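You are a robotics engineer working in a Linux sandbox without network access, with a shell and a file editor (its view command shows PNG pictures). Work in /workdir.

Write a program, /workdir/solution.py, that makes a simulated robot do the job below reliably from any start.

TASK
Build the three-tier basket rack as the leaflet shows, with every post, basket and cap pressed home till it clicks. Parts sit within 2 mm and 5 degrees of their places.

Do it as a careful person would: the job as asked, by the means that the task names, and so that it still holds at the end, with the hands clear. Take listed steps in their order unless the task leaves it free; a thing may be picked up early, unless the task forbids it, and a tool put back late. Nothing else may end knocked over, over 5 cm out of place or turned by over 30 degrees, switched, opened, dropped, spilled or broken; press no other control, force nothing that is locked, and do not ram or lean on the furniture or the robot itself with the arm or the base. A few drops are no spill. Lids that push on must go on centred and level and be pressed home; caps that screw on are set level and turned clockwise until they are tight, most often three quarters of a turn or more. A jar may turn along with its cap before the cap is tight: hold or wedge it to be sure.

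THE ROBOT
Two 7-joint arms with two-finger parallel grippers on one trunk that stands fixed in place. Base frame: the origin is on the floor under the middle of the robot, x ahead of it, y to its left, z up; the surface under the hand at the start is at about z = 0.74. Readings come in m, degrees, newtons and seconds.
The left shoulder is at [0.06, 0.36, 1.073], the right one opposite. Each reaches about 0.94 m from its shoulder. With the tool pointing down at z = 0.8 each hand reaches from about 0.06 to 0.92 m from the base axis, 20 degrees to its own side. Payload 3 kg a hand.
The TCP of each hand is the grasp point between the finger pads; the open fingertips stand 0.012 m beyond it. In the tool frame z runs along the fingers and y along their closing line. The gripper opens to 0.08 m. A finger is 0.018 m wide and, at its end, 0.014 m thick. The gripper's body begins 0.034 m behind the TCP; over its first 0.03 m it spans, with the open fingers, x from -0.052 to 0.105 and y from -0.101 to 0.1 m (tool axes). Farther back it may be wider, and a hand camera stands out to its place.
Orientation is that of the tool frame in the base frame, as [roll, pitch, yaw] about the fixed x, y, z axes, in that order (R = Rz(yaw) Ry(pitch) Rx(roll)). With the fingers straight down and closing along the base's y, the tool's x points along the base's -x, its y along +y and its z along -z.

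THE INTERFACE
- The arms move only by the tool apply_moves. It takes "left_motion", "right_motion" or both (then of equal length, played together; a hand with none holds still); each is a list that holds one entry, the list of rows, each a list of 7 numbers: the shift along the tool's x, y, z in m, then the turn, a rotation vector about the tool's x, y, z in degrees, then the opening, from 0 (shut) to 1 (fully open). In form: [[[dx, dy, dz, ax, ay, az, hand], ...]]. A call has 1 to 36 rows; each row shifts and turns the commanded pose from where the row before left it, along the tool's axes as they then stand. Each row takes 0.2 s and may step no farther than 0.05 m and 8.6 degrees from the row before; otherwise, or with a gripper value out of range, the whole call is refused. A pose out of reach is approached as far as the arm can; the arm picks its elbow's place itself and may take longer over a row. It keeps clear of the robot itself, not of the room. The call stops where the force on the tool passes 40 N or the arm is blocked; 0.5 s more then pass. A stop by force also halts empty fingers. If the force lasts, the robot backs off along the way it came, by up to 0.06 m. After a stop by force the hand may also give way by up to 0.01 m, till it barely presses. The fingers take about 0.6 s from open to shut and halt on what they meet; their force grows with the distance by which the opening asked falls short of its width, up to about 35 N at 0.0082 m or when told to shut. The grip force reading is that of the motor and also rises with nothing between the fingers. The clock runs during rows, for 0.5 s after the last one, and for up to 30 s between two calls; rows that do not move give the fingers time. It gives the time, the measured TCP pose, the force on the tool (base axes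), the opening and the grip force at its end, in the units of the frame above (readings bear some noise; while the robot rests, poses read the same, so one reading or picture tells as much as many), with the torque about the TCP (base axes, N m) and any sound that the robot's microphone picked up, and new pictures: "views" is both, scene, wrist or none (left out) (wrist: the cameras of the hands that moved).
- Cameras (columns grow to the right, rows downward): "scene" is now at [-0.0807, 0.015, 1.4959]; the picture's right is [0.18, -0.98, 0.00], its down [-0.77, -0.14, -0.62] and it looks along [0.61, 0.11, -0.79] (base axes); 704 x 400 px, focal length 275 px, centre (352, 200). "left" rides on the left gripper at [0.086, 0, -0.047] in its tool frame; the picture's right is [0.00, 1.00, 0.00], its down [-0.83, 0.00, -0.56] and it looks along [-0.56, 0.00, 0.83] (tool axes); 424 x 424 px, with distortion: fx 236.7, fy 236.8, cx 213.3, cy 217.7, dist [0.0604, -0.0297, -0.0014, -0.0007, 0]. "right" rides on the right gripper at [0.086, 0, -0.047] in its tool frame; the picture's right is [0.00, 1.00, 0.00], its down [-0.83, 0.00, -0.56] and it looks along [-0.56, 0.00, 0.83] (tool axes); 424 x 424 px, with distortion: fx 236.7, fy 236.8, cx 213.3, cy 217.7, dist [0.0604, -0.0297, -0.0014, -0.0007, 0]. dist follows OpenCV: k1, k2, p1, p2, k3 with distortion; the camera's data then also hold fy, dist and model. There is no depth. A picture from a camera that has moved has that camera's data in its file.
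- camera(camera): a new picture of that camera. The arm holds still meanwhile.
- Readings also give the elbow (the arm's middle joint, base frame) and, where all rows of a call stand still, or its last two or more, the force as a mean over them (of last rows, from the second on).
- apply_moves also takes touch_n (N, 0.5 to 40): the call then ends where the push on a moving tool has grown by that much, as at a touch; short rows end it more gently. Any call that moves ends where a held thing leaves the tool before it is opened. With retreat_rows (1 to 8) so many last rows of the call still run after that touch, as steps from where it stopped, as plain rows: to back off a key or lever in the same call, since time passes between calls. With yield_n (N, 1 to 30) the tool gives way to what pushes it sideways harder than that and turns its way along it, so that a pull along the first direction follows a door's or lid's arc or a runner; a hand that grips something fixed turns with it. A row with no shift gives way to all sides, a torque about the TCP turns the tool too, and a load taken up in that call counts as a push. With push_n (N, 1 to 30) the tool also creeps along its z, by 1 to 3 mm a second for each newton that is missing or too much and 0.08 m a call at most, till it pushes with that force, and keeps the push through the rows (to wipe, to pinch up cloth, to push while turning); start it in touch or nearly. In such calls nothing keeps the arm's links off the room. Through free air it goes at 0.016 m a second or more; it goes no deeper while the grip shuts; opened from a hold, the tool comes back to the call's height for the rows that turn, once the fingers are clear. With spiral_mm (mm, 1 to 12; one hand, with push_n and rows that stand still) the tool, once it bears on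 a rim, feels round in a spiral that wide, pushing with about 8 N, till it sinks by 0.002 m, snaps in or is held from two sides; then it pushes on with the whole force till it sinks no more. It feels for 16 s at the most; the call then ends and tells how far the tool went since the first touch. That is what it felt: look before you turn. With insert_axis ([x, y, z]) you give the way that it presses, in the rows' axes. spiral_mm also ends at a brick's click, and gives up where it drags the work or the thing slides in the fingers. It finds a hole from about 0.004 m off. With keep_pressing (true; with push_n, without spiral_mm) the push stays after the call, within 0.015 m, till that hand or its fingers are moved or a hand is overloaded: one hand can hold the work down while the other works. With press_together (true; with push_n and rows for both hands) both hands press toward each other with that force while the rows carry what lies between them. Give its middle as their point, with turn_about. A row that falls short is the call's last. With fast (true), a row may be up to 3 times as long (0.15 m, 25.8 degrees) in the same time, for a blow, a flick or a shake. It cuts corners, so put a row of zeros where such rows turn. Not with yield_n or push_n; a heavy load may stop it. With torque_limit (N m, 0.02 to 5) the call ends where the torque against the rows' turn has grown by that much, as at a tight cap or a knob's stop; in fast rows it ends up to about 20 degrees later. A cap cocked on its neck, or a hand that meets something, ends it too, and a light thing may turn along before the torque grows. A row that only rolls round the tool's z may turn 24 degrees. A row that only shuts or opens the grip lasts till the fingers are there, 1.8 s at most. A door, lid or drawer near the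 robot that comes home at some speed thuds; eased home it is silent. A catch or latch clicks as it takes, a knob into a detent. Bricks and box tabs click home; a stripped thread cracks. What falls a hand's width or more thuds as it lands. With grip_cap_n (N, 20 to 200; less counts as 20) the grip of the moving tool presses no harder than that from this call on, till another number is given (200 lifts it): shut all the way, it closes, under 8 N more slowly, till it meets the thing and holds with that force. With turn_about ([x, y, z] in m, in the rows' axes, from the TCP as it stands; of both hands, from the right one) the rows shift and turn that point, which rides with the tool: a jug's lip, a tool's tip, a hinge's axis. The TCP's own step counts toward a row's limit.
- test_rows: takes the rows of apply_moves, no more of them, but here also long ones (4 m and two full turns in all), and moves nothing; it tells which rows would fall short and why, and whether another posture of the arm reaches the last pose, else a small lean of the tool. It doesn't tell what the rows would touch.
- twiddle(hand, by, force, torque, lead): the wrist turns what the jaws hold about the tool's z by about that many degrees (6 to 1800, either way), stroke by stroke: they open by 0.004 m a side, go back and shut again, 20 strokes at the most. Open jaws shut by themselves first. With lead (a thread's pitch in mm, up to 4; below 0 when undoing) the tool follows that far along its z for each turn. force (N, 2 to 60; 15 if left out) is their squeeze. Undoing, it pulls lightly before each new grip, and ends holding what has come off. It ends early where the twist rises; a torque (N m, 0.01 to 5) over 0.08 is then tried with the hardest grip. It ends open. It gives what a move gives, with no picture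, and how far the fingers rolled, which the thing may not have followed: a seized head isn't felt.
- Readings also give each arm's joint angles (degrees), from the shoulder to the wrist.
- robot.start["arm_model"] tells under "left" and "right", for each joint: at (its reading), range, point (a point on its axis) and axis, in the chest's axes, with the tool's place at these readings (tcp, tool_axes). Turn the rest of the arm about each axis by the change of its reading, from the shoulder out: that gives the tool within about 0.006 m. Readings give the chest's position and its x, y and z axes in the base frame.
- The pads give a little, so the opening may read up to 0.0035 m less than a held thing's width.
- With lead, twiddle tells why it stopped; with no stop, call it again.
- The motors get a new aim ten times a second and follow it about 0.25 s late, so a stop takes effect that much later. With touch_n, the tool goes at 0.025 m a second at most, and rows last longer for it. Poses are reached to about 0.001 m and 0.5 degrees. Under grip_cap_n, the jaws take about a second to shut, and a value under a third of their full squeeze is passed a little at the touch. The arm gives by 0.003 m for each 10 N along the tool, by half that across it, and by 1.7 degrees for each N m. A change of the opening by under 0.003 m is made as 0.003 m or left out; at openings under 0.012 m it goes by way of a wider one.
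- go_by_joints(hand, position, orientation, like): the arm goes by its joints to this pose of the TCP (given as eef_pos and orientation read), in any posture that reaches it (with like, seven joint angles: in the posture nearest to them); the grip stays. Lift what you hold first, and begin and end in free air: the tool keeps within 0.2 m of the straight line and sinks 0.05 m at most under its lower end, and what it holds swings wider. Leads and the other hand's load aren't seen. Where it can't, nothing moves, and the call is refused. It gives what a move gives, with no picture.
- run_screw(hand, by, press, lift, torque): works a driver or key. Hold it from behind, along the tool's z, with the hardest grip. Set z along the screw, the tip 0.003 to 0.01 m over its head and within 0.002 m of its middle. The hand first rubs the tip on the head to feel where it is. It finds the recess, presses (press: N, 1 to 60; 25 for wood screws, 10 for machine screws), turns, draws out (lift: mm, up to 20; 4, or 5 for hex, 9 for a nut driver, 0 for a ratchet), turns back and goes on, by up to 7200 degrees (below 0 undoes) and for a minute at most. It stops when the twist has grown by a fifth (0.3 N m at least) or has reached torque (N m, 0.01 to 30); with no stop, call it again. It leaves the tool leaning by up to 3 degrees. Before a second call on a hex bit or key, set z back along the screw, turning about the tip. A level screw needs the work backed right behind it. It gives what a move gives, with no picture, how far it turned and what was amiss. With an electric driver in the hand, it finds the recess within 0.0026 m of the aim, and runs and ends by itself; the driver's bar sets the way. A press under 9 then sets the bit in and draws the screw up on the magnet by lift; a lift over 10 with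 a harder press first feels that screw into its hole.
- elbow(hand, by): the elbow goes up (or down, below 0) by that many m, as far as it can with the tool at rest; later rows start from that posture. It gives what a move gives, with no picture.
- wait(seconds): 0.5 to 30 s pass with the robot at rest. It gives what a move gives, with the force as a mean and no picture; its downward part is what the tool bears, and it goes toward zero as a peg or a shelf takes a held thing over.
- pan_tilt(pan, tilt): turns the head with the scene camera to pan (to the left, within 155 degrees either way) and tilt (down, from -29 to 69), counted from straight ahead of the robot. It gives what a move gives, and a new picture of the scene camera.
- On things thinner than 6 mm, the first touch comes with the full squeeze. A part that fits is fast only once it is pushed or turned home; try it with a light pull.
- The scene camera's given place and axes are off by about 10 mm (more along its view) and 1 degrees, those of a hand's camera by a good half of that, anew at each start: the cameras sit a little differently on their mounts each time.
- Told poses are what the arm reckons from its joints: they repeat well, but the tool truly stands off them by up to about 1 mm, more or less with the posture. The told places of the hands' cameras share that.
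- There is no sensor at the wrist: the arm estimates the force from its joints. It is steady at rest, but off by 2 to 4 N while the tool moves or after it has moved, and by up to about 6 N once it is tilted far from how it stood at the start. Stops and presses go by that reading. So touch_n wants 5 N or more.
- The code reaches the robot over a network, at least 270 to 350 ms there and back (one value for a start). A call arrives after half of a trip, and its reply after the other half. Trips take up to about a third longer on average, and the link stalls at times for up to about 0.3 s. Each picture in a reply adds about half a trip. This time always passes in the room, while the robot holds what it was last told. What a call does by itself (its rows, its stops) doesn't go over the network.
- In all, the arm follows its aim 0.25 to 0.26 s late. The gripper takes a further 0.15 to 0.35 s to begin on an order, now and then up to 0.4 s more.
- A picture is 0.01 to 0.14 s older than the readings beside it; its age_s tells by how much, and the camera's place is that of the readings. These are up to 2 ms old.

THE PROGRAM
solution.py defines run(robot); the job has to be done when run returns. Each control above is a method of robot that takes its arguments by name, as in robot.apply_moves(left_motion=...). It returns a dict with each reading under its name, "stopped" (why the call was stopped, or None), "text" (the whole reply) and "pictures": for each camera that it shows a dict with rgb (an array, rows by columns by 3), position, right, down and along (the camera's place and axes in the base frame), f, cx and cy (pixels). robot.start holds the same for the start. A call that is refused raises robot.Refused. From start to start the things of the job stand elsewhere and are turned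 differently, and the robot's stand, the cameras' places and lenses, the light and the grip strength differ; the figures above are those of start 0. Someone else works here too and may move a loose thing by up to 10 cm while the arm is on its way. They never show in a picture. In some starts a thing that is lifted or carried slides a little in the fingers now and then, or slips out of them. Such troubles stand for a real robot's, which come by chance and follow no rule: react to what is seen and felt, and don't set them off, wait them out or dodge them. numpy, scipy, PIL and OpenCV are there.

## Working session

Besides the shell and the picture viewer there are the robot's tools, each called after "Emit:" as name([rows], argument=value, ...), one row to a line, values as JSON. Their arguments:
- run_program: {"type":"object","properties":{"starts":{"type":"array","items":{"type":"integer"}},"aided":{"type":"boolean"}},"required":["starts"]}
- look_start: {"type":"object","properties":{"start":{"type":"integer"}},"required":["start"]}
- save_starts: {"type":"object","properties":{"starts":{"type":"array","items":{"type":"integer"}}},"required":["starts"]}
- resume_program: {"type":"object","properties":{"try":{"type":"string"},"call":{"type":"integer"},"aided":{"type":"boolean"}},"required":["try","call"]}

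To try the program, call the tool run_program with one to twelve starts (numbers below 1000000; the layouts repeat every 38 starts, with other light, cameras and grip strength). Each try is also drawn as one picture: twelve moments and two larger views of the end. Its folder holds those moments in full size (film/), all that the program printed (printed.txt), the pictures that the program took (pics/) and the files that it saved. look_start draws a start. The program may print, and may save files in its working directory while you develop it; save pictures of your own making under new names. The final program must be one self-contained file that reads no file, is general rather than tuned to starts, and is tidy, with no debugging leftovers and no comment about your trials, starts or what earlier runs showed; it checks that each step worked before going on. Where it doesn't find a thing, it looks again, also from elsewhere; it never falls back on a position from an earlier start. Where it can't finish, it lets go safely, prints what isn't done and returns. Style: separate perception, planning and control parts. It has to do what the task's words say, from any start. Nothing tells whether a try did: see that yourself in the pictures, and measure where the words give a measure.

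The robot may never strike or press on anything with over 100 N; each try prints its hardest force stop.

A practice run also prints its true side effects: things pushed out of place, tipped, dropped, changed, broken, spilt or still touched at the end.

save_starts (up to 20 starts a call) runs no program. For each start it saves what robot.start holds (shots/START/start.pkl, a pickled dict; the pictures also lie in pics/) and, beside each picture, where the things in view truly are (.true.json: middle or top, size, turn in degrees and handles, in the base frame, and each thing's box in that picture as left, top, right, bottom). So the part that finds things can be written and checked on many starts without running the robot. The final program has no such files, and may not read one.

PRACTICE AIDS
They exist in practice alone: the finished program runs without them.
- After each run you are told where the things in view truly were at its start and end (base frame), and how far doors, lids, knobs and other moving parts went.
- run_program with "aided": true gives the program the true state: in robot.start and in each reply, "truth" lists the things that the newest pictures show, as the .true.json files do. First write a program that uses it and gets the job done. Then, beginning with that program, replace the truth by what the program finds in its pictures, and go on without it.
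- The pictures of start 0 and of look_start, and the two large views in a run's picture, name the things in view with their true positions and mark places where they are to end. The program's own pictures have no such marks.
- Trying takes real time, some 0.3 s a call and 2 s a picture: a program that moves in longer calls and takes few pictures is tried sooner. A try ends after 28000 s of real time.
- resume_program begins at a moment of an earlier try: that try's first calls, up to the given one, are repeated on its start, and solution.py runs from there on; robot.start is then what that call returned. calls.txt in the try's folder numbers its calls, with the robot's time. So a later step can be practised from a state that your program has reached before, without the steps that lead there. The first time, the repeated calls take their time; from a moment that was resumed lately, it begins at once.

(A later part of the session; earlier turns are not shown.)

```bash
cd /workdir/dev; cat src/20_reach.py src/21_room.py src/30_arm.py
```

```text
# ======================================================================================
# Planning
# ======================================================================================

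SHORTEST_STRETCH, LONGEST_STRETCH = 0.185, 0.705
EASY_STRETCH = 0.23             # nearer to the shoulder than this, the elbow has to swing aside
WORK_WIDTH = 0.55               # the hands stay this near the middle between the boards
HOVER = 0.07                    # how far short of a grasp the last look is taken
PEEK_HEIGHT = 0.05              # at this height over its home a basket's floor clears the posts
PEEK_SHIFT = 0.155              # and this far to the side, all of it does
CARRY_HEIGHT = 0.065            # the least height of a carried part over the table
CLIMB = 0.06                    # the most that a route rises in each of its steps
MOST_ACROSS = 0.23              # how far past the middle an arm may work
CAP_ROOM = 0.09                 # a cap nearer than this to the rack is hard to pick up
SHIFT_HEIGHT = 0.035            # how high a basket is lifted to be moved out of the way
SHIFT_COST = 8
FAR_AWAY = np.array([5.0, 0, 0])
SETTING_LEANS = (-20, 42)       # how far the tool can lean with its fingers at the table

# Where the tool's point is put: below a post's top, and above the other parts' own frames.
POST_GRIP, CAP_GRIP, STEM_GRIP, DIVIDER_GRIP, RIM_GRIP = 0.012, 0.0235, 0.004, 0.040, 0.0425
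WIDTHS = {'post': 0.0162, 'cap': 0.0205, 'stem': 0.0132, 'divider': 0.0015, 'rim': 0.014}
STANDARD_HOLDS = {kind: inverse(tool_pose(height * UP)) for kind, height in
                  (('post', POST_LENGTH - POST_GRIP), ('cap', CAP_GRIP), ('divider', DIVIDER_GRIP))}


def wrist_middle(arm, pose):
    """The tool yaw at which the wrist's last joint is in the middle of its range."""
    x, y = pose[:2, 3] - SHOULDERS[arm][:2]
    return np.degrees(np.arctan2(y, x)) - 45 * SIDES[arm]


def wrist_angles(arm, pose):
    """Yaw, lean and roll, with the yaw counted the way round that the wrist can turn."""
    angles = tool_angles(pose)
    middle = wrist_middle(arm, pose) if np.hypot(*angles[1:]) < 60 else 0.0
    angles[0] = middle + wrap(angles[0] - middle)
    return angles


def stretch(arm, pose):
    """The distance from the shoulder to the wrist."""
    along = pose[:3, 2]
    wrist = pose[:3, 3] - 0.207 * along - SHOULDERS[arm]
    return np.linalg.norm(wrist - 0.088 * unit(wrist - along * (wrist @ along)))


def elbow_swing(arm, pose, elbow):
    """How far the elbow stands outward of the upright plane through shoulder and wrist."""
    wrist = transform(pose, (0, 0, -0.207)) - SHOULDERS[arm]
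    return SIDES[arm] * unit(np.cross(UP, wrist)) @ (elbow - SHOULDERS[arm])


def reach_margin(arm, pose):
    """How much farther the arm could go at this pose; negative where it cannot get there."""
    distance = stretch(arm, pose)
    spare_turn = 150 - abs(wrap(tool_angles(pose)[0] - wrist_middle(arm, pose)))
    return min(LONGEST_STRETCH - distance, distance - SHORTEST_STRETCH, spare_turn * 0.003)


def within_reach(arm, pose, *reached):
    """The pose, moved level toward or away from the shoulder as far as the arm demands.

    The arm is taken to manage whatever stretch it has at the poses in `reached`.
    """
    known = [stretch(arm, other) for other in reached]
    shortest, longest = min([EASY_STRETCH, *known]) - 0.002, max([LONGEST_STRETCH, *known]) + 0.002
    for _ in range(4):
        distance = stretch(arm, pose)
        excess = distance - np.clip(distance, shortest, longest)
        pose = shifted(pose, excess * unit((SHOULDERS[arm] - pose[:3, 3]) * [1, 1, 0]))
    return pose


def hand_boxes(opening):
    """The hand as boxes in the tool frame, (low, high); the two finger ends come first."""
    half = opening / 2
    return np.array([((-0.009, half, -0.012), (0.009, half + 0.014, FINGERTIP)),
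                     ((-0.009, -half - 0.014, -0.012), (0.009, -half, FINGERTIP)),
                     ((-0.011, half + 0.004, -0.034), (0.011, half + 0.026, -0.014)),
                     ((-0.011, -half - 0.026, -0.034), (0.011, -half - 0.004, -0.014)),
                     ((-0.035, -0.102, -0.11), (0.035, 0.102, -0.034)),
                     ((-0.052, -0.05, -0.11), (0.105, 0.05, -0.034)),
                     ((-0.06, -0.06, -0.26), (0.06, 0.06, -0.11))])


def box_distance(boxes, tool, points, ample=0.03):
    """The least distance between the points and boxes that ride on the tool; negative inside."""
    local = tool[:3, :3].T @ (points - tool[:3, 3]).T
    low, high = boxes.transpose(1, 2, 0)[..., None]
    local = local[:, ((local > low.min(1) - ample) & (local < high.max(1) + ample)).all(0)]
    beyond = np.maximum(low - local[:, None], local[:, None] - high)
    distance = np.sqrt((np.maximum(beyond, 0) ** 2).sum(0)) + np.minimum(beyond.max(0), 0)
    return distance.min(initial=ample)


def clearance(arm, tool, opening, points, load=None):
    """The room left around the hand, its load and the forearm."""
    boxes = hand_boxes(opening)
    if load is not None:
        boxes = np.vstack([boxes, [[load.points().min(0), load.points().max(0)]]])
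    wrist = transform(tool, (0, 0, -0.207))
    toward_elbow = unit(unit(SHOULDERS[arm] - wrist) + 0.2 * UP)
    forearm = wrist + np.outer((0.088, 0.17, 0.25), toward_elbow)
    high = points[points[:, 2] > wrist[2] - 0.12]
    return min(box_distance(boxes, tool, points),
               np.linalg.norm(high[:, None] - forearm, axis=2).min(initial=1.0) - 0.07)


def height_over_ground(world, tool, boxes):
    corners = transform(tool, np.vstack([box(low, high) for low, high in boxes]))
    return (corners[:, 2] - world.ground(corners, 0.003)).min()


def pose_cost(world, arm, tool, opening, points, least_room=0.003):
    """How cramped and strained the arm is at a pose; infinite where it cannot be."""
    reach = reach_margin(arm, tool)
    aside = transform(tool, [(0, 0, 0), (0, 0, -0.2)])[:, 1] - world.middle[1]
    if reach < 0 or np.abs(aside).max() > WORK_WIDTH \
            or height_over_ground(world, tool, hand_boxes(opening)[2:]) < 0.003:
        return np.inf
    room = clearance(arm, tool, opening, points)
    if room < least_room:
        return np.inf
    across = max(0.0, -SIDES[arm] * aside[0])
    folded = stretch(arm, shifted(tool, 0.03 * UP)) < EASY_STRETCH
    return (2 * (1 - ramp(room, 0, 0.02)) ** 2 + 2 * (room < 0.003) + 1 - ramp(reach, 0, 0.05) + 16 * folded
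            + 3 * across + (np.inf if across > MOST_ACROSS else 10 * max(0.0, across - 0.15)))


def tool_path(arm, start, goal, step=0.042, turn=7.5, pivot=(0, 0, 0)):
    """Evenly spaced poses up to the goal, along which the pivot goes straight."""
    ends = [wrist_angles(arm, pose) for pose in (start, goal)]
    points = [transform(pose, pivot) for pose in (start, goal)]
    sweep = np.linalg.norm(ends[1] - ends[0])
    length = np.linalg.norm(points[1] - points[0]) + np.radians(sweep) * np.linalg.norm(pivot)
    count = max(1, int(np.ceil(length / step)), int(np.ceil(sweep / turn)))
    poses = [tool_pose(points[0] + u * (points[1] - points[0]), *(ends[0] + u * (ends[1] - ends[0])))
             @ frame(-np.asarray(pivot)) for u in np.arange(1, count + 1) / count]
    return [within_reach(arm, pose, start, goal) for pose in poses]


def plan_route(world, arm, start, goal, opening, load, pivot):
    """Waypoints that pass over everything on the way. A load is carried no higher than need be."""
    points = world.obstacles() if world.boards else np.zeros((0, 3))
    track = [start, *tool_path(arm, start, goal, 0.04, 7.5, pivot)]

    def raised(pose, z):
        return within_reach(arm, at_height(pose, z), pose, start, goal)

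    def free_height(pose):
        z = world.table + CARRY_HEIGHT + load.points()[:, 2].max() if load else \
            max(pose[2, 3], world.table + (0.135 if world.boards else 0.22))
        while z < world.table + 0.42 and clearance(arm, raised(pose, z), opening, points, load) < 0.025:
            z += 0.015
        return z

    heights = ndimage.maximum_filter([free_height(pose) for pose in track], 3)
    heights[[0, -1]] = np.maximum(heights[[0, -1]], (start[2, 3], goal[2, 3]))
    steps = np.arange(len(track))
    heights = (heights - CLIMB * np.abs(steps[:, None] - steps)).max(1)
    waypoints = [start, *map(raised, track, heights), goal]
    return [pose for before, pose in zip(waypoints, waypoints[1:])
            if not np.allclose(before, pose, atol=1e-5)] or [goal]


# ======================================================================================
# Control: one arm
# ======================================================================================

class Trouble(Exception):
    """A step did not work out as planned."""


class Missing(Trouble):
    """A thing is not where it was thought to be, so the table has to be looked at again."""


class Arm:
    """Turns target poses into rows, and keeps track of the pose that was last commanded."""

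    MAX_ROWS = 36

    def __init__(self, robot, name):
        self.robot, self.name, self.side = robot, name, SIDES[name]
        self.mount = np.zeros(6)
        self.load = None                                # the held part, posed in the tool frame
        self.held_gap = 0.0
        self.taken_at = None                            # the tool's pose when it gripped that part
        self.clicks = 0
        self.read(robot.start)
        self.aim = self.pose.copy()
        self.opening = min(self.gap, FULL_GAP)

    def read(self, reply):
        self.pose = frame(reply[self.name + '_eef_pos'])
        angles = reply[self.name + '_orientation']
        self.pose[:3, :3] = Rotation.from_euler('xyz', angles, degrees=True).as_matrix()
        self.gap = reply[self.name + '_finger_gap']
        self.joints, self.elbow = reply[self.name + '_joint angles'], reply[self.name + '_elbow']
        self.stopped = reply['stopped']
        self.clicks += 'snap' in str(reply.get('heard'))
        global CLOCK; CLOCK = reply['clock']  #DBG
        self.force = reply[self.name + '_ft_force']  #DBG
        if reply.get('heard'): log('   heard', reply['heard'])  #DBG
        if self.stopped and 'as much as was asked' not in self.stopped: log('   STOP', self.stopped, fmt(self.pose), self.gap)  #DBG
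        extra = [l for l in reply['text'].split('\n') if l and not l.startswith(('clock', 'left', 'right', 'chest', 'head', 'stopped', 'heard', 'truth'))]  #DBG
        if extra and reply['clock'] > 0: log('   TEXT', str(extra)[:300])  #DBG

    def look(self):
        return View(self.robot.camera(camera=self.name)['pictures'][self.name], self)

    def send(self, poses, **options):
        """Plays one row for each pose. False if the robot stopped it."""
        rows = []
        for before, after in zip([self.aim, *poses], poses):
            move = inverse(before) @ after
            rotvec = Rotation.from_matrix(move[:3, :3]).as_rotvec(degrees=True)
            rows.append([*move[:3, 3], *rotvec, self.opening / FULL_GAP])
        for part in np.array_split(np.array(rows), -(-len(rows) // self.MAX_ROWS)):
            self.read(self.robot.apply_moves(**{self.name + '_motion': [part.tolist()]}, **options))
            if self.stopped:
                break
        self.aim = (self.pose if self.stopped else poses[-1]).copy()
        if self.load and self.gap < self.held_gap - min(0.008, 0.6 * self.held_gap):
            kind, self.load = self.load.kind, None
            raise Missing(f'the {name_of(kind)} slipped out of the fingers')
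        return not self.stopped

    def move(self, *goals, step=0.042, pivot=(0, 0, 0)):
        """Goes through the goals in free air; a long way is gone in stages, with an eye on the elbow."""
        poses = [pose for start, goal in zip([self.aim, *goals], goals)
                 for pose in tool_path(self.name, start, goal, step, pivot=pivot)]
        far = len(poses) > 8 or difference(self.aim, poses[-1])[0] > 0.075
        while poses:
            stages = -(-len(poses) // (3 if self.awkward() else 11)) if far else 1
            count = -(-len(poses) // stages)
            rows, poses = poses[:count], poses[count:]
            arrived = self.send(rows + rows[-1:])
            if far:
                self.raise_elbow()
            if not arrived:
                raise Trouble(f'the {self.name} arm met something on its way')
        distance, angle = difference(self.aim, self.pose)
        if distance > 0.002 or angle > 1: log('   off', round(distance * 1e3, 1), round(angle, 1), fmt(self.aim), self.joints)  #DBG
        if distance > 0.001 or angle > 0.6:
            self.aim = self.pose.copy()
        if distance > 0.008 or angle > 4:
            raise Trouble(f'the {self.name} arm fell short of its goal')

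    def twist(self):
        """How far the upper arm is turned about itself."""
        return abs(self.joints[2])

    def awkward(self):
        """Whether the arm is in a posture from which the elbow may swing out fast."""
        return self.twist() > 45 or elbow_swing(self.name, self.pose, self.elbow) > 0.055

    def raise_elbow(self):
        """Brings back an elbow that has swung aside, where it could meet the wall."""
        for _ in range(3):
            swing = elbow_swing(self.name, self.pose, self.elbow)
            if -0.12 < swing < 0.05 or stretch(self.name, self.pose) < 0.26:
                return
            self.read(self.robot.elbow(hand=self.name, by=0.2))
            log('   elbow', self.name, round(swing, 2), '->', round(elbow_swing(self.name, self.pose, self.elbow), 2), np.round(self.joints[:3]))  #DBG
            if abs(elbow_swing(self.name, self.pose, self.elbow) - swing) < 0.01:
                return

    def untwist(self):
        """Takes up the easy posture again if the upper arm has turned over."""
        if self.twist() > 70:
            log('   untwist', self.name, self.joints)  #DBG
            angles = Rotation.from_matrix(self.aim[:3, :3]).as_euler('xyz', degrees=True)
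            with contextlib.suppress(self.robot.Refused):
                self.read(self.robot.go_by_joints(hand=self.name, position=self.aim[:3, 3].tolist(),
                                                  orientation=angles.tolist(), like=easy_joints(self.name, self.aim)))
            self.aim = self.pose.copy()

    def approach(self, goal, pivot=(0, 0, 0)):
        """Comes down onto the goal, making up on the way for what the arm trails its aim by."""
        self.move(shifted(goal, 0.008 * UP), step=0.02, pivot=pivot)
        self.aim = self.pose.copy()
        self.move(goal, step=0.004, pivot=pivot)

    def feel(self, goal, force, step=0.0015):
        """Goes straight to the goal until the push has grown by the force. True at such a touch."""
        start = self.aim
        if self.send(tool_path(self.name, start, goal, step), touch_n=force):
            return False
        way = unit(goal[:3, 3] - start[:3, 3])
        self.aim = shifted(start, way * (way @ (self.pose[:3, 3] - start[:3, 3])))
        return True

    def push_down(self, depth, force, step=0.0015):
        return self.feel(shifted(self.aim, -depth * UP), force, step)

    def press_till_click(self, depth, forces):
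        """Pushes down with one force after the other. True once a click was heard."""
        clicks = self.clicks
        for force in forces:
            if self.clicks == clicks:
                self.push_down(depth, force, step=0.002)
                log('   press', force, fmt(self.pose), self.gap)  #DBG
        return self.clicks > clicks

    def rise(self, height, step=0.02):
        self.move(shifted(self.aim, height * UP), step=step)

    def circle(self, radius, sink=0.001):
        """Rubs lightly round a widening spiral, so that a held part can drop into its seat."""
        centre = shifted(self.aim, -sink * UP)
        self.send([shifted(centre, radius * min(1, 1.2 * u) * np.array([np.cos(a), np.sin(a), 0]))
                   for u, a in zip(np.linspace(0, 1, 31), np.linspace(0, 6 * np.pi, 31))] + [centre])

    def rock_down(self, z, force):
        """Lowers a held plate to the height z, turning it to and fro so that it finds its way."""
        start, rows = self.aim, np.arange(max(6, int((self.aim[2, 3] - z) / 0.0005)))[::-1]
        if not self.send([at_height(start, z + 0.0005 * row) @ frame(rotvec=np.radians(2) * np.sin(row * np.pi / 3) * UP)
                          for row in rows], touch_n=force):
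            self.send([at_height(start, self.aim[2, 3])])

    def wait(self, seconds):
        self.read(self.robot.wait(seconds=seconds))

    def set_opening(self, opening):
        self.opening = opening
        self.send([self.aim] * 3)

    def grip(self, part, width):
        """Shuts the fingers on a part of this width. True if they hold it."""
        self.set_opening(0.0)
        log('   grip', part.kind, self.gap, self.force)  #DBG
        if not max(width - 0.005, 0.0003) < self.gap < width + 0.004:
            return False
        self.load, self.held_gap = Part(part.kind, inverse(self.pose) @ part.pose), self.gap
        self.taken_at = self.pose.copy()
        return True

    def release(self):
        """Opens the fingers, and returns the part that they held."""
        part, self.load = Part(self.load.kind, self.pose @ self.load.pose), None
        self.set_opening(self.held_gap + 0.018)
        return part
```

```bash
cd /workdir/dev; sed -n 1,330p src/22_plans.py
```

```text
@dataclass
class Grasp:
    """A way to take a part, and what can be done with the part when it is held so."""
    tool: np.ndarray
    opening: float
    width: float
    purpose: str                                        # 'fit', 'hand over' or 'set down'
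    cost: float
    least_room: float = 0.003
    arm: str = None
    shift: np.ndarray = None                            # where a basket that is in the way is to go


def turned_tools(part, leans, rolls=(0,), turn=0):
    """Tool orientations, at the origin, whose fingers close across the axis of a post or cap."""
    axis = part.pose[:3, 2]
    if abs(axis[2]) > 0.95:
        yaws, rolls = np.arange(-180, 180, 15), (0,)
    else:
        yaws = np.degrees(np.arctan2(axis[1], axis[0])) + turn + np.array([0, 180])
    return [(tool_pose((0, 0, 0), yaw, lean, roll), wrap(yaw), lean)
            for yaw in yaws for lean in leans for roll in rolls]


def pads_on(world, tool, point, opening):
    """The tool with the middle of its pads on the point, or as near as the ground allows."""
    tool = shifted(tool, point) @ frame((0, 0, -0.003))
    return shifted(tool, max(0.0, 0.002 - height_over_ground(world, tool, hand_boxes(opening)[:2])) * UP)


def righting_lean(axis_in_tool):
    """The tool's lean that stands a held part's axis upright, or upside down if that is nearer."""
    return wrap(np.degrees(np.arctan2(-axis_in_tool[0], axis_in_tool[2])), 180)


def post_grasps(world, part):
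    """A lying post may also be taken askew, which turns it, or by the very fingertips."""
    if tilt_of(part.pose) < 15:
        top = transform(part.pose, (POST_LENGTH - POST_GRIP) * UP)
        return [Grasp(shifted(tool, top), 0.036, WIDTHS['post'], 'fit', abs(yaw) / 90)
                for tool, yaw, _ in turned_tools(part, [0])]
    grasps = []
    for skew, roll in itertools.product((0, 20, -20, 40, -40), (0, 8, -8)):
        opening = 0.012 + (2 * POST_RADIUS + 0.018 * np.sin(np.radians(abs(skew)))) / np.cos(np.radians(skew))
        for (turned, _, lean), along in itertools.product(turned_tools(part, (0, 15, 30, 42, -18), [roll], skew),
                                                          np.arange(0.019, 0.07, 0.01) if skew else np.arange(0.004, 0.085, 0.008)):
            point = transform(part.pose, along * UP)
            deepest = pads_on(world, turned, point, opening)
            top_is_free = turned[:3, 0] @ part.pose[:3, 2] < -0.9 and 0.015 < along < 0.05 and lean <= 0 and not roll
            for tool in (shifted(deepest, lift * UP) for lift in (0, 0.004, 0.007)):
                depth = point[2] - transform(tool, FINGERTIP * UP)[2]
                passable = top_is_free and depth > 0.001
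                if depth > -0.003:
                    grasps.append(Grasp(tool, opening, WIDTHS['post'], 'hand over' if passable else 'set down',
                                        4 * (not passable) + 900 * max(0.0, 0.004 - depth) + abs(skew) / 12
                                        + abs(roll) / 4 + abs(lean) / 15 + 30 * abs(along - 0.03), least_room=0.001))
    return grasps


def cap_grasps(world, part):
    tilt, axis, grasps = tilt_of(part.pose), part.pose[:3, 2], []
    if tilt < 15:
        for tool, yaw, lean in turned_tools(part, (0, 15, 30, 42, -10, -18)):
            tool = shifted(tool, transform(part.pose, CAP_GRIP * UP))
            grasps.append(Grasp(tool, 0.036, WIDTHS['cap'], 'fit' if lean == 0 else 'set down',
                                abs(yaw) / 180 + (lean != 0) * 3 + abs(lean) / 15))
        return grasps
    for tool, _, lean in turned_tools(part, (-18, -9, 0, 10, 20, 30, 40), (0, 8, -8)):
        seen_from_tool = tool[:3, :3].T @ axis
        needed = righting_lean(seen_from_tool)
        left_over = abs(needed - np.clip(needed, *SETTING_LEANS))
        wrong_way_up = (seen_from_tool[2] > 0) != (tilt > 110)
        cost = (9 if wrong_way_up else left_over / 10) + abs(lean) / 60 + 4 * (tilt > 110) \
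            + abs(tool_angles(tool)[2]) / 4
        grasps.append(Grasp(pads_on(world, tool, transform(part.pose, 0.016 * UP), 0.036),
                            0.036, WIDTHS['cap'], 'set down', cost))
    if tilt < 110:
        grasps += [Grasp(pads_on(world, tool, part.middle, 0.04), 0.04, 0.0225, 'set down', 14)
                   for tool, _, _ in turned_tools(part, (0, 20, -15), turn=90)]
    else:
        for tool, yaw, _ in turned_tools(part, (0, 180 - tilt) if tilt < 165 else (0,)):
            if tool[:3, 2] @ axis > 0.96:
                tool = shifted(tool, part.pose[:3, 3]) @ frame((0, 0, -STEM_GRIP))
                grasps.append(Grasp(tool, 0.030, WIDTHS['stem'], 'hand over', abs(yaw) / 180))
    return grasps


def divider_grasps(world, part):
    top = transform(part.pose, DIVIDER_GRIP * UP)
    return [Grasp(tool_pose(top, yaw), 0.022, WIDTHS['divider'], 'fit', abs(wrap(yaw + 60 * np.sign(top[1]))) / 180)
            for yaw in yaw_of(part.pose) + np.array([0, 180])]


def basket_grasps(world, part):
    """Near the middle of a long side: deep over its sloping wall or, in a cramped place, by its rim."""
    grasps = []
    for wall, yaw, along in itertools.product((1, -1), (0, 180), (0, 0.012, -0.012, 0.022, -0.022)):
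        for lean in (0, 10, -10, 20, -20):
            by_rim = tool_pose((along, wall * RIM_MIDDLE, RIM_GRIP + abs(lean) * 5e-5), yaw, lean)
            by_wall = frame((along, wall * WALL_MIDDLE[0], WALL_MIDDLE[1]), (-wall * np.radians(WALL_SLOPE), 0, 0)) \
                @ tool_pose((0, 0, 0), yaw, lean)
            cost = abs(lean) / 12 + abs(along) * 30
            grasps += [Grasp(part.pose @ by_wall, 0.036, WIDTHS['rim'], 'fit', cost),
                       Grasp(part.pose @ by_rim, 0.032, WIDTHS['rim'], 'fit', cost + 3)]
    return grasps


def rate_grasps(world, part, arms, without=(), wanted=lambda grasp: True):
    """The possible grasps of a part by these arms, the best first; far worse ones are left out."""
    choices = {'post': post_grasps, 'cap': cap_grasps, 'divider': divider_grasps}.get(part.kind, basket_grasps)
    points, own, rated = world.obstacles([part, *without]), part.points(), []
    points = points[np.abs(points - part.middle).max(1) < 0.45]
    near = points[np.abs(points - part.middle).max(1) < 0.16]
    for grasp in sorted(filter(wanted, choices(world, part)), key=lambda grasp: grasp.cost):
        if len(rated) > 100:
            break
        boxes = hand_boxes(grasp.opening)
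        if box_distance(boxes, grasp.tool, near, 0.005) > grasp.least_room and box_distance(boxes[4:], grasp.tool, own) > 0.005:
            failures = sum(is_near(grasp.tool, tool, 0.012, 15) for tool in world.failed)
            costs = [(pose_cost(world, arm, grasp.tool, grasp.opening, points, grasp.least_room), arm) for arm in arms]
            rated += [replace(grasp, cost=grasp.cost + cost + 4 * failures, arm=arm) for cost, arm in costs if np.isfinite(cost)]
    return sorted(rated, key=lambda grasp: grasp.cost)


def basket_placing(arm, held, target):
    """The tool pose that puts a held basket on the target, either way round, and its cost."""
    tools = [target @ level_frame((0, 0, 0), turn) @ inverse(held) for turn in (0, 180)]
    reach, tool = max(((min(reach_margin(arm, tool), reach_margin(arm, shifted(tool, 0.05 * UP))), tool)
                       for tool in tools), key=lambda item: item[0])
    return tool, 2 * (1 - ramp(reach, 0, 0.06)) if reach > 0 else np.inf


def peeking_pose(home, load):
    """Above a basket's home and to the side, so that the camera also sees the floor below."""
    return shifted(home, PEEK_HEIGHT * UP + PEEK_SHIFT * unit(home[:3, :3] @ (load.pose[:3, 3] * [0, 1, 0])) * [1, 1, 0])


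def peeking_cost(world, arm, home, load):
    """How badly a basket hangs beside the rack: over the table's edge, out of reach or against something."""
    tool = peeking_pose(home, load)
    return (3 * (1 - ramp(transform(tool, load.middle)[0] - world.front_edge, 0.04, 0.11))
            + 100 * max(0.0, -reach_margin(arm, tool)) + 8 * (clearance(arm, tool, 0.02, world.scenery, load) < 0.005))


def plan_basket_grasp(world, part, without=()):
    """The best grasp from which the basket can also be put on the rack, or None."""
    def total_cost(grasp):
        load = Part(part.kind, inverse(grasp.tool) @ part.pose)
        home, cost = basket_placing(grasp.arm, load.pose, world.next_tier())
        return grasp.cost + cost + (peeking_cost(world, grasp.arm, home, load) if world.tiers else 0)

    cost, grasp = min(((total_cost(grasp), grasp) for grasp in rate_grasps(world, part, SIDES, without)),
                      key=lambda item: item[0], default=(np.inf, None))
    return grasp if np.isfinite(cost) else None


def socket_reach(pose):
    """Each arm's reach margin over each socket of the finished rack, if it stands at this pose."""
    return np.array([[reach_margin(arm, tool_pose(socket + 0.28 * UP)) for arm in SIDES] for socket in transform(pose, SOCKETS)])


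def well_placed(world, rack, margin=0.0):
    """Whether the rack can be finished at this pose."""
    base = at_height(rack, world.table + FOOT_HEIGHT)
    return min(socket_reach(base).max(1).min(), base[0, 3] - 0.335, 0.12 - abs(base[1, 3] - world.middle[1])) > margin


def plan_rack_place(world):
    """A place between the boards where both arms reach the rack and have room beside it."""
    middle = world.middle
    tall = np.vstack([part.points() for part in world.parts('post') + world.parts('divider')] + [world.scenery])
    baskets = np.vstack([part.points() for part in world.parts('pink') + world.parts('yellow')] + [world.scenery])
    caps = np.array([part.middle for part in world.parts('cap')]).reshape(-1, 3)
    hemmed_in = np.array([not rate_grasps(world, cap, SIDES) for cap in world.parts('cap')])
    choices = []
    for x, y in itertools.product(np.arange(max(0.35, world.front_edge + 0.105), 0.78, 0.015),
                                  middle[1] + np.arange(-0.04, 0.041, 0.01)):
        pose = level_frame((x, y, world.table + FOOT_HEIGHT), 90)
        reach = socket_reach(pose)
        to_caps, to_baskets = footprint_distance(pose, caps), footprint_distance(pose, baskets).min(initial=1.0)
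        cost = (40 * np.maximum(0.03 - reach.max(1), 0).sum() + 0.3 * (reach < 0).sum()
                + 100 * max(0.0, world.board_depth(transform(pose, BASKET_CORNERS)).max() + 0.015)
                + 40 * max(0.0, 0.09 - footprint_distance(pose, tall).min(initial=1.0))
                + 100 * max(0.0, 0.03 - to_baskets) + 100 * (to_baskets < 0.012)
                + 0.7 * (to_caps < CAP_ROOM).sum() + 200 * np.maximum(0.06 - to_caps, 0) @ hemmed_in
                + 5 * abs(y - middle[1]) + abs(x - 0.5) + 20 * max(0.0, 0.42 - x))
        choices.append((cost, pose))
    log('site cost', min(choice[0] for choice in choices))  #DBG
    return min(choices, key=lambda choice: choice[0])[1]


def shift_cost(world, basket, shift):
    awkward = world.in_rack(basket) * (40 * abs(shift[1]) + 4 * (not well_placed(world, shifted(basket.pose, shift))))
    return SHIFT_COST + 20 * np.linalg.norm(shift) + awkward


def free_shifts(world, basket):
    """Level shifts, the best first, that take a basket or the rack past everything to a clear place."""
    others = world.with_shift(basket, FAR_AWAY).obstacles()
    others = others[footprint_distance(basket.pose, others) < 0.35]
    tall = others[others[:, 2] > world.table + SHIFT_HEIGHT - 0.005]
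    leeway = min(0.008, footprint_distance(basket.pose, tall).min(initial=1.0) - 0.001)

    def is_free(shift):
        pose = shifted(basket.pose, shift)
        floor = transform(pose, block((*-FLOOR_HALF, 0), (*FLOOR_HALF, 0), 0.04))
        depth = world.board_depth(floor)
        return (footprint_distance(pose, others).min(initial=1.0) > 0.012 and floor[:, 0].min() > world.front_edge + 0.02
                and ((depth > -0.02) | (map_values(world.bare, floor) > 0.5)).all()
                and not (world.in_rack(basket) and depth.max() > -0.008)
                and all(footprint_distance(shifted(basket.pose, u * shift), tall).min(initial=1.0) > leeway
                        for u in (0.2, 0.4, 0.6, 0.8)))

    return sorted(filter(is_free, plane_grid((-0.2, -0.2), (0.2, 0.2), 0.02).reshape(-1, 3)),
                  key=lambda shift: shift_cost(world, basket, shift))


def plan_shift(world, basket, shifts):
    """The grasp for the first of these shifts of a basket or the rack that an arm can do, or None."""
    grasps = rate_grasps(world, basket, SIDES) if shifts else []
    around = world.with_shift(basket, FAR_AWAY).obstacles()
    for shift in shifts[:30]:
        after = world.with_shift(basket, shift)
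        points = after.obstacles([basket])
        for grasp in grasps[:20]:
            if np.isfinite(pose_cost(after, grasp.arm, shifted(grasp.tool, shift), grasp.opening, points)) \
                    and all(clearance(grasp.arm, shifted(grasp.tool, u * shift + SHIFT_HEIGHT * UP), grasp.opening, around) > 0.003
                            for u in (0.25, 0.5, 0.75)):
                return replace(grasp, shift=shift)
    return None


def plan_room(world, part):
    """A basket or the rack, and a shift of it that is worth it to get at a part; or None."""
    cost_to_beat = min((grasp.cost for grasp in rate_grasps(world, part, SIDES)), default=np.inf)
    near = [basket for basket in world.baskets() if basket.kind != part.kind and not lies_in(basket, part)
            and footprint_distance(basket.pose, part.points()).min() < 0.12 and cost_to_beat > SHIFT_COST + 2]
    shifts, bulks = ({basket: make(world, basket) for basket in near} for make in (free_shifts, World.bulk))

    def helpful(basket, wanted):
        return list(itertools.islice((shift for shift in shifts[basket] if clearance(
            wanted.arm, wanted.tool, wanted.opening, bulks[basket] + shift) > 0.012), 6))

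    choices = []
    for blockers in [*itertools.combinations(near, 1), *itertools.combinations(near, 2)]:
        cleared = functools.reduce(lambda before, basket: before.with_shift(basket, FAR_AWAY), blockers, world)
        for wanted in rate_grasps(cleared, part, SIDES)[::8]:
            moves = [(basket, helpful(basket, wanted)) for basket in blockers]
            if all(options and np.linalg.norm(options[0]) > 0.01 for _, options in moves):
                choices.append((wanted.cost + sum(shift_cost(world, basket, options[0]) for basket, options in moves), moves))
    for cost, moves in sorted(choices, key=lambda choice: choice[0]):
        plans = [cost < cost_to_beat and plan_shift(world, *move) for move in moves]
        if all(plans):
            return moves[0][0], plans[0].shift
    return None


def plan_rack_return(world):
    """A shift that brings a badly placed rack to where it can be finished, or None."""
    if not world.tiers or well_placed(world, world.rack):
        return None
    top = world.baskets()[-1]
    grasp = plan_shift(world, top, [shift for shift in free_shifts(world, top) if well_placed(world, shifted(world.rack, shift), 0.015)])
    return grasp and (top, grasp.shift)


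def plan_fitting(world, arm, kind, held, place):
    """The tool pose at which a held part is home, with the camera over the basket: (cost, pose)."""
    seat = world.seat(kind, place)
    inward = -20 * np.sign(seat[1, 3] - world.rack[1, 3])
    choices = []
    for turn in (0, 180) if kind == 'divider' else np.arange(0, 360, 10):
        tool = seat @ level_frame((0, 0, 0), turn) @ inverse(held)
        reach = min(reach_margin(arm, tool), reach_margin(arm, shifted(tool, 0.04 * UP)))
        cost = abs(wrap(tool_angles(tool)[0] - inward)) / 90 + 1 - ramp(reach, 0, 0.03)
        choices.append((cost if reach > 0 else np.inf, tool))
    return min(choices, key=lambda choice: choice[0])


def best_place(world, arm, kind, held):
    """The open socket or slot that this arm should fill next, and its cost: own side first."""
    choices = [(np.inf, None)]
    for place in world.open_places(kind):
        x, y = world.seat(kind, place)[:2, 3] - world.rack[:2, 3]
        cost = plan_fitting(world, arm, kind, held, place)[0]
        own_side = y * SIDES[arm] > 0
        choices.append((0.1 * cost - x if own_side else cost + 5 + x, place))
    return min(choices, key=lambda choice: choice[0])


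def facing_view(divider):
    """An arm, and its tool pose for a look at the face of a standing divider."""
    arm = max(SIDES, key=lambda arm: SIDES[arm] * divider.middle[1])
    return arm, tool_pose(divider.pose[:3, 3] + 0.125 * UP, wrap(yaw_of(divider.pose) + 90, 180))


def plan_inspection(world, spot):
    """An arm and two tool poses from which it sees a spot unhidden, or None."""
    target = spot + MIDDLES['cap']
    points = world.obstacles()
    points = points[np.abs(points - target).max(1) < 0.45]
    screens = cKDTree(points[points[:, 2] > spot[2] + 0.027])
    least_height = 0.11 if 'post' in world.missing() else 0.09
    stands = [(0.02, least_height), (0.02, 0.13), (-0.04, 0.13), (0.07, 0.13), (0.12, 0.13), (0.05, 0.2), (0.05, 0.27)]
    choices = []
    for arm, yaw, (ahead, above) in itertools.product(SIDES, np.arange(-180, 180, 20), stands):
        tool = tool_pose(target, yaw) @ frame((ahead, 0, -above))
        cost = pose_cost(world, arm, tool, 0.06, points, least_room=0.01)
        if np.isfinite(cost):
            sight_line = target + np.outer(np.linspace(-0.12, 1, 30), transform(tool, CAMERA_PLACE) - target)
            hidden = 1 - ramp(screens.query(sight_line)[0].min(), 0.005, 0.025)
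            floor_behind = sight_line[0, 0] - 0.02 < world.front_edge
            choices.append((cost + 4 * hidden + 2 * floor_behind + 8 * above + abs(yaw) / 300
                            + 10 * abs(ahead - 0.02), arm, yaw, tool))
    pairs = [(first[0] + second[0], first[1], [first[3], second[3]])
             for first, second in itertools.combinations(choices, 2)
             if first[1] == second[1] and 55 < abs(wrap(first[2] - second[2])) < 125]
    return min(pairs, key=lambda pair: pair[0])[1:] if pairs else None


def hiding_places(world):
    """Spots that pictures from high above show badly: in the baskets, and under their rims."""
    nooks = [(0, 0, 0), (0, 0.07, 0), (0, -0.07, 0), (0.112, 0, 0), (-0.112, 0, 0)]
    points = [point for basket in world.baskets()[::-1] for point in transform(basket.pose, nooks)]
    return [np.r_[point[:2], world.ground(point)] for point in points]


def free_ground(world, kind):
    """A map of the distance to the nearest spot that is not flat and bare, or is too near the edge or the rack."""
    grid = plane_grid(MAP_LOW, MAP_HIGH, MAP_STEP, world.table)
```

```bash
cd /workdir/dev; sed -n 331,600p src/22_plans.py
```

```text
    depth, x = world.board_depth(grid), grid[..., 0]
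    off_rack = CAP_ROOM - 0.012 if kind == 'cap' and world.tiers < 3 else 0.025
    free = ((depth > 0.002) | (depth < -0.002) & world.bare) & (world.front_edge + 0.015 < x) & (x < world.back_edge) \
        & (footprint_distance(world.rack, grid) > off_rack)
    cells = np.round((world.obstacles()[:, :2] - MAP_LOW) / MAP_STEP).astype(int)
    free[tuple(np.clip(cells, 0, np.array(free.shape) - 1).T)] = False
    return ndimage.distance_transform_edt(free) * MAP_STEP


def clear_spots(world, free, arm, next_arms):
    """Spots on which the arm could put its load for one of the next arms, each with a cost, the best first."""
    spots = plane_grid(MAP_LOW, MAP_HIGH, 0.015, world.table).reshape(-1, 3)
    spots = spots[map_values(free, spots) > 0.025]

    def margin(name, spot):
        aside = spot[1] - world.middle[1]
        return min(reach_margin(name, tool_pose(spot + 0.05 * UP)), WORK_WIDTH - 0.02 - abs(aside),
                   MOST_ACROSS - 0.01 + SIDES[name] * aside)

    reach = np.array([min(margin(arm, spot), max(margin(other, spot) for other in next_arms)) for spot in spots])
    room = cKDTree(world.obstacles()[:, :2]).query(spots[:, :2])[0]
    costs = (3 * (1 - ramp(room, 0.03, 0.09)) + 3 * (1 - ramp(reach, 0, 0.1))
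             + 2 * (1 - ramp(spots[:, 0] - world.front_edge, 0.045, 0.1))
             + 3 * (1 - ramp(footprint_distance(world.rack, spots), 0.05, 0.2))
             + 3 * np.linalg.norm((spots - world.rack[:3, 3])[:, :2], axis=1))
    return sorted(zip(costs[reach > 0], spots[reach > 0]), key=lambda item: item[0])


def plan_setting_down(world, arm, load):
    """A tool pose that puts the load, upright if it can, on a clear spot from where it can be fitted."""
    points, free, axis = world.obstacles(), free_ground(world, load.kind), load.pose[:3, 2]
    next_arms = fitting_arms(world, load.kind) or list(SIDES)
    if abs(axis[1]) > 0.5:
        leans = [0.0]
    elif load.kind == 'cap' or abs(righting_lean(axis)) < 15:
        leans = np.clip(righting_lean(axis), *SETTING_LEANS) * np.array([1, 0.7, 0])
    else:
        leans = [np.clip(wrap(righting_lean(axis) + 90, 180), *SETTING_LEANS)]
    spots = clear_spots(world, free, arm, next_arms) or clear_spots(world, free, arm, [arm])
    for lean in leans:
        choices = []
        for tried, (spot_cost, spot) in enumerate(spots[:300]):
            if tried >= 25 and choices:
                break
            for yaw in np.arange(-180, 180, 30):
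                tool = tool_pose((0, 0, 0), yaw, lean)
                body = transform(tool, np.vstack(load.bodies()))
                tool = shifted(tool, np.r_[spot[:2] - transform(tool, load.middle)[:2], world.ground(spot) - body[:, 2].min()])
                room = map_values(free, transform(tool, load.points())).min()
                cost = pose_cost(world, arm, tool, 0.036, points, least_room=0.008) if room > 0.008 else np.inf
                if np.isfinite(cost):
                    may_roll = (3 * abs((tool @ load.pose)[1, 2]) + 3 * (1 - ramp(room, 0.008, 0.03))) * (load.kind == 'post')
                    choices.append((cost + spot_cost + may_roll + abs(wrap(yaw + 45 * SIDES[arm])) / 180, tool))
        choices.sort(key=lambda choice: choice[0])
        for _, tool in choices[:20]:
            if rate_grasps(world, Part(load.kind, tool @ load.pose), next_arms,
                           wanted=lambda grasp: load.kind != 'post' or grasp.purpose != 'set down' and grasp.cost < 2):
                return tool
        if choices:
            return choices[0][1]
    return None


def plan_lift(world, arm, tool, load):
    """Waypoints that lift a load that was just gripped, drawing it out first if it lies under a rim."""
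    if load.kind in COLOURS or abs((tool @ load.pose)[2, 2]) > 0.7:
        return [shifted(tool, (SHIFT_HEIGHT if load.kind in COLOURS else 0.025) * UP)]
    points = world.obstacles()
    overhead = points[points[:, 2] > transform(tool, load.points())[:, 2].max() + 0.005]
    shifts = [np.zeros(3)] + [reach * np.array([np.cos(a), np.sin(a), 0])
                              for reach in (0.02, 0.04) for a in np.arange(8) * np.pi / 4]
    shift = max(shifts, key=lambda shift: min(0.003, clearance(arm, shifted(tool, shift + 0.025 * UP), 0.016, overhead, load))
                - 0.01 * np.linalg.norm(shift))
    return [shifted(tool, shift + height * UP) for height in (0.004, 0.025)]


def plan_hand_over(world, giver, load):
    """Tool poses of both hands, with the top of the giver's load pointing at the other hand."""
    side = SIDES[giver]
    taker = tool_pose((0.5, -0.02 * side, world.table + 0.41), -90 * side, 90)
    part = taker @ STANDARD_HOLDS[load.kind]
    tools = [part @ level_frame((0, 0, 0), turn) @ inverse(load.pose) for turn in np.arange(0, 360, 2)]
    return max(tools, key=lambda tool: tool[2, 0] - tool[2, 2]), taker


def fitting_arms(world, kind):
    """The arms that reach an open place for this kind of part; both, if its turn has not come."""
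    if kind != world.next_kind() or kind in COLOURS:
        return list(SIDES)
    return [arm for arm in SIDES if np.isfinite(best_place(world, arm, kind, STANDARD_HOLDS[kind])[0])]


def plan_grasp(world, part):
    """The grasp that brings a part nearest to being fitted, or None."""
    if part.kind in COLOURS:
        return plan_basket_grasp(world, part)
    grasps = rate_grasps(world, part, SIDES)
    if part.kind == world.next_kind():
        costs = {arm: best_place(world, arm, part.kind, STANDARD_HOLDS[part.kind])[0] for arm in SIDES}
        grasps = [replace(grasp, cost=grasp.cost + min(10, costs[grasp.arm] if grasp.purpose == 'fit' else 10))
                  for grasp in grasps]
    return min(grasps, key=lambda grasp: grasp.cost, default=None)


def follow_grasp(world, part, planned):
    """The grasp nearest to the planned one for the part's renewed pose; None if that is far off."""
    grasps = rate_grasps(world, part, [planned.arm], wanted=lambda grasp: is_near(grasp.tool, planned.tool, 0.025, 12))
    return min(grasps, key=lambda grasp: np.dot(difference(grasp.tool, planned.tool), (1, 0.002))
               + 0.002 * grasp.cost * (part.kind == 'post'), default=None)


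def choose_part(world, kind):
    """The loose part to take next: an easy one, but first those that are in the way of later steps."""
    for part in world.loose:
        if world.in_a_basket(part) or (in_the_way(world, part) and plan_grasp(world, part)):
            return part
    parts = world.parts(kind)
    if kind in COLOURS:
        return next(iter(parts), None)
    ahead = [plan_basket_grasp(world, basket, parts) for basket in world.parts('pink')]

    def cost(part):
        grasp = plan_grasp(world, part)
        aloofness = sum(8 * min(0.3, np.linalg.norm(part.middle - later.tool[:3, 3])) for later in ahead if later)
        aloofness += 50 * min(0.15, footprint_distance(world.rack, part.middle)) * (world.tiers == 1)
        return (grasp.cost if grasp else 50) + aloofness

    return min(parts, key=cost, default=None)


def in_the_way(world, part):
    """Whether a cap, or a post that has strayed from its holder, will be hard to get at once the rack has grown."""
    to_rack = footprint_distance(world.rack, part.middle)
    if part.kind == 'cap':
        return world.tiers < 3 and to_rack < CAP_ROOM
    holders = np.vstack([transform(board, BOARD_POSTS) for board in world.boards])
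    return part.kind == 'post' == world.next_kind() and to_rack < 0.16 \
        and np.linalg.norm(holders - part.pose[:3, 3], axis=1).min() > 0.012


def ready_to_fit(world, load):
    """Whether it is a held part's turn, and it hangs upright under the hand."""
    return load.kind == world.next_kind() and tilt_of(load.pose) > (135 if load.kind in COLOURS else 160)


def between_the_pads(load):
    """A gripped post's or cap's pose in the tool frame, once the flat pads have lined it up."""
    axis = load.pose[:3, 2]
    lined_up = unit(axis * [1, abs(axis[1]) > 0.8, 1])
    return centred(load.kind, (load.middle + (load.middle @ axis) * (lined_up - axis)) * [1, 0, 1], lined_up)


def refit(world, load, place, tool):
    """The tool pose nearest to the given one at which the load is home."""
    seat = world.seat(load.kind, place)
    turn = yaw_of(inverse(seat) @ tool @ load.pose)
    if load.kind == 'divider':
        turn -= wrap(turn, 180)
    return seat @ level_frame((0, 0, 0), turn) @ inverse(load.pose)


def likeliest_offset(misses):
    """Where to feel for a socket next, from where it was seen, after these offsets have missed it."""
    grid = plane_grid((-0.006, -0.006), (0.006, 0.006), 0.0002)
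    belief = (1 + (np.linalg.norm(grid, axis=2) / 0.0018) ** 2) ** -3
    for miss in misses:
        belief *= 0.05 + ramp(np.linalg.norm(grid[..., :2] - miss, axis=2), 0.0005, 0.001)
    return grid.reshape(-1, 3)[blur(belief, 2.5).argmax()]


def off_slot(world, slot, pose):
    """How far to the side of its slots the worse end of a divider is."""
    ends = transform(inverse(world.seat('divider', slot)) @ pose, [(0.055, 0, 0.025), (-0.055, 0, 0.025)])
    return np.abs(ends[:, 1]).max()


def plan_pressing(world, arms):
    """The first arm that can press on the top basket's floor, and its tool pose at the touch."""
    point = transform(world.rack, (FLOOR_HALF_THICKNESS + FINGERTIP) * UP)
    tool = tool_pose(point, wrap(yaw_of(world.rack) + 90, 180))
    return next((arm for arm in arms if reach_margin(arm, shifted(tool, 0.05 * UP)) > 0.02),
                max(arms, key=lambda arm: reach_margin(arm, tool))), tool


def rack_overviews(world, tool):
    """Poses higher up and to the sides, from which to look for a rack that has gone out of sight."""
    height = min(tool[2, 3] + 0.1, world.table + 0.42)
    return [shifted(at_height(tool, height), shift) for shift in ((0, 0, 0), (-0.08, 0.1, 0), (-0.08, -0.1, 0))]


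def parking_pose(world, arm):
    y = world.middle[1] + 0.46 * SIDES[arm] if world.boards else 0.4 * SIDES[arm]
    return tool_pose((0.42, y, world.table + 0.38))


def easy_joints(arm, pose):
    """Rough joint angles, with the elbow straight up, for a pose like the parking pose."""
    x, y = pose[:2, 3] - SHOULDERS[arm][:2]
    inward = -SIDES[arm] * np.degrees(np.arctan2(y, x))
    return [inward, -35.0, 0.0, 144.0, 0.0, 70.0, inward]


def opening_view(world, arm, attempt):
    """A tool pose that overlooks one side of the table; each attempt takes another."""
    x, y = ((0.52, 0.2), (0.36, 0.28), (0.6, 0.42))[attempt % 3]
    return tool_pose((x, y * SIDES[arm], world.table + 0.38))


def work_area(world, views):
    """The point between the two dividers' places, or None if nothing was found to go by."""
    if world.boards:
        return world.middle[:2]
    found = [rough_basket(views, colour, world.table) for colour in COLOURS[1:]]
    found = [pose[:2, 3] for pose in found if pose is not None]
    if not found:
        return None
    x, y = np.mean(found, 0)
    return np.array([x - 0.21, y if len(found) == 2 else y - 0.3 * np.sign(y)])


def survey_views(world, arm, area, attempt):
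    """Tool poses high over one side of the work area, a little different at each attempt."""
    offset = (0.03, 0.0, -0.03)[attempt % 3]
    return [tool_pose((max(0.3, area[0] + x + offset), area[1] + (y + offset) * SIDES[arm], world.table + 0.38), 0, lean)
            for x, y, lean in ((-0.04, 0.47, 10), (0.15, 0.4, 0), (-0.06, 0.28, 10), (-0.04, 0.08, 10), (0.15, 0.12, 0))]


def calibration_views(arm, basket):
    """Tool poses that look at a basket from different sides."""
    return [within_reach(arm, tool_pose(basket[:3, 3], yaw * SIDES[arm], lean) @ frame((0, 0, -0.17)))
            for yaw, lean in ((40, 15), (0, 0), (-45, 25), (-90, 0), (-120, 25), (-165, 10))]
```

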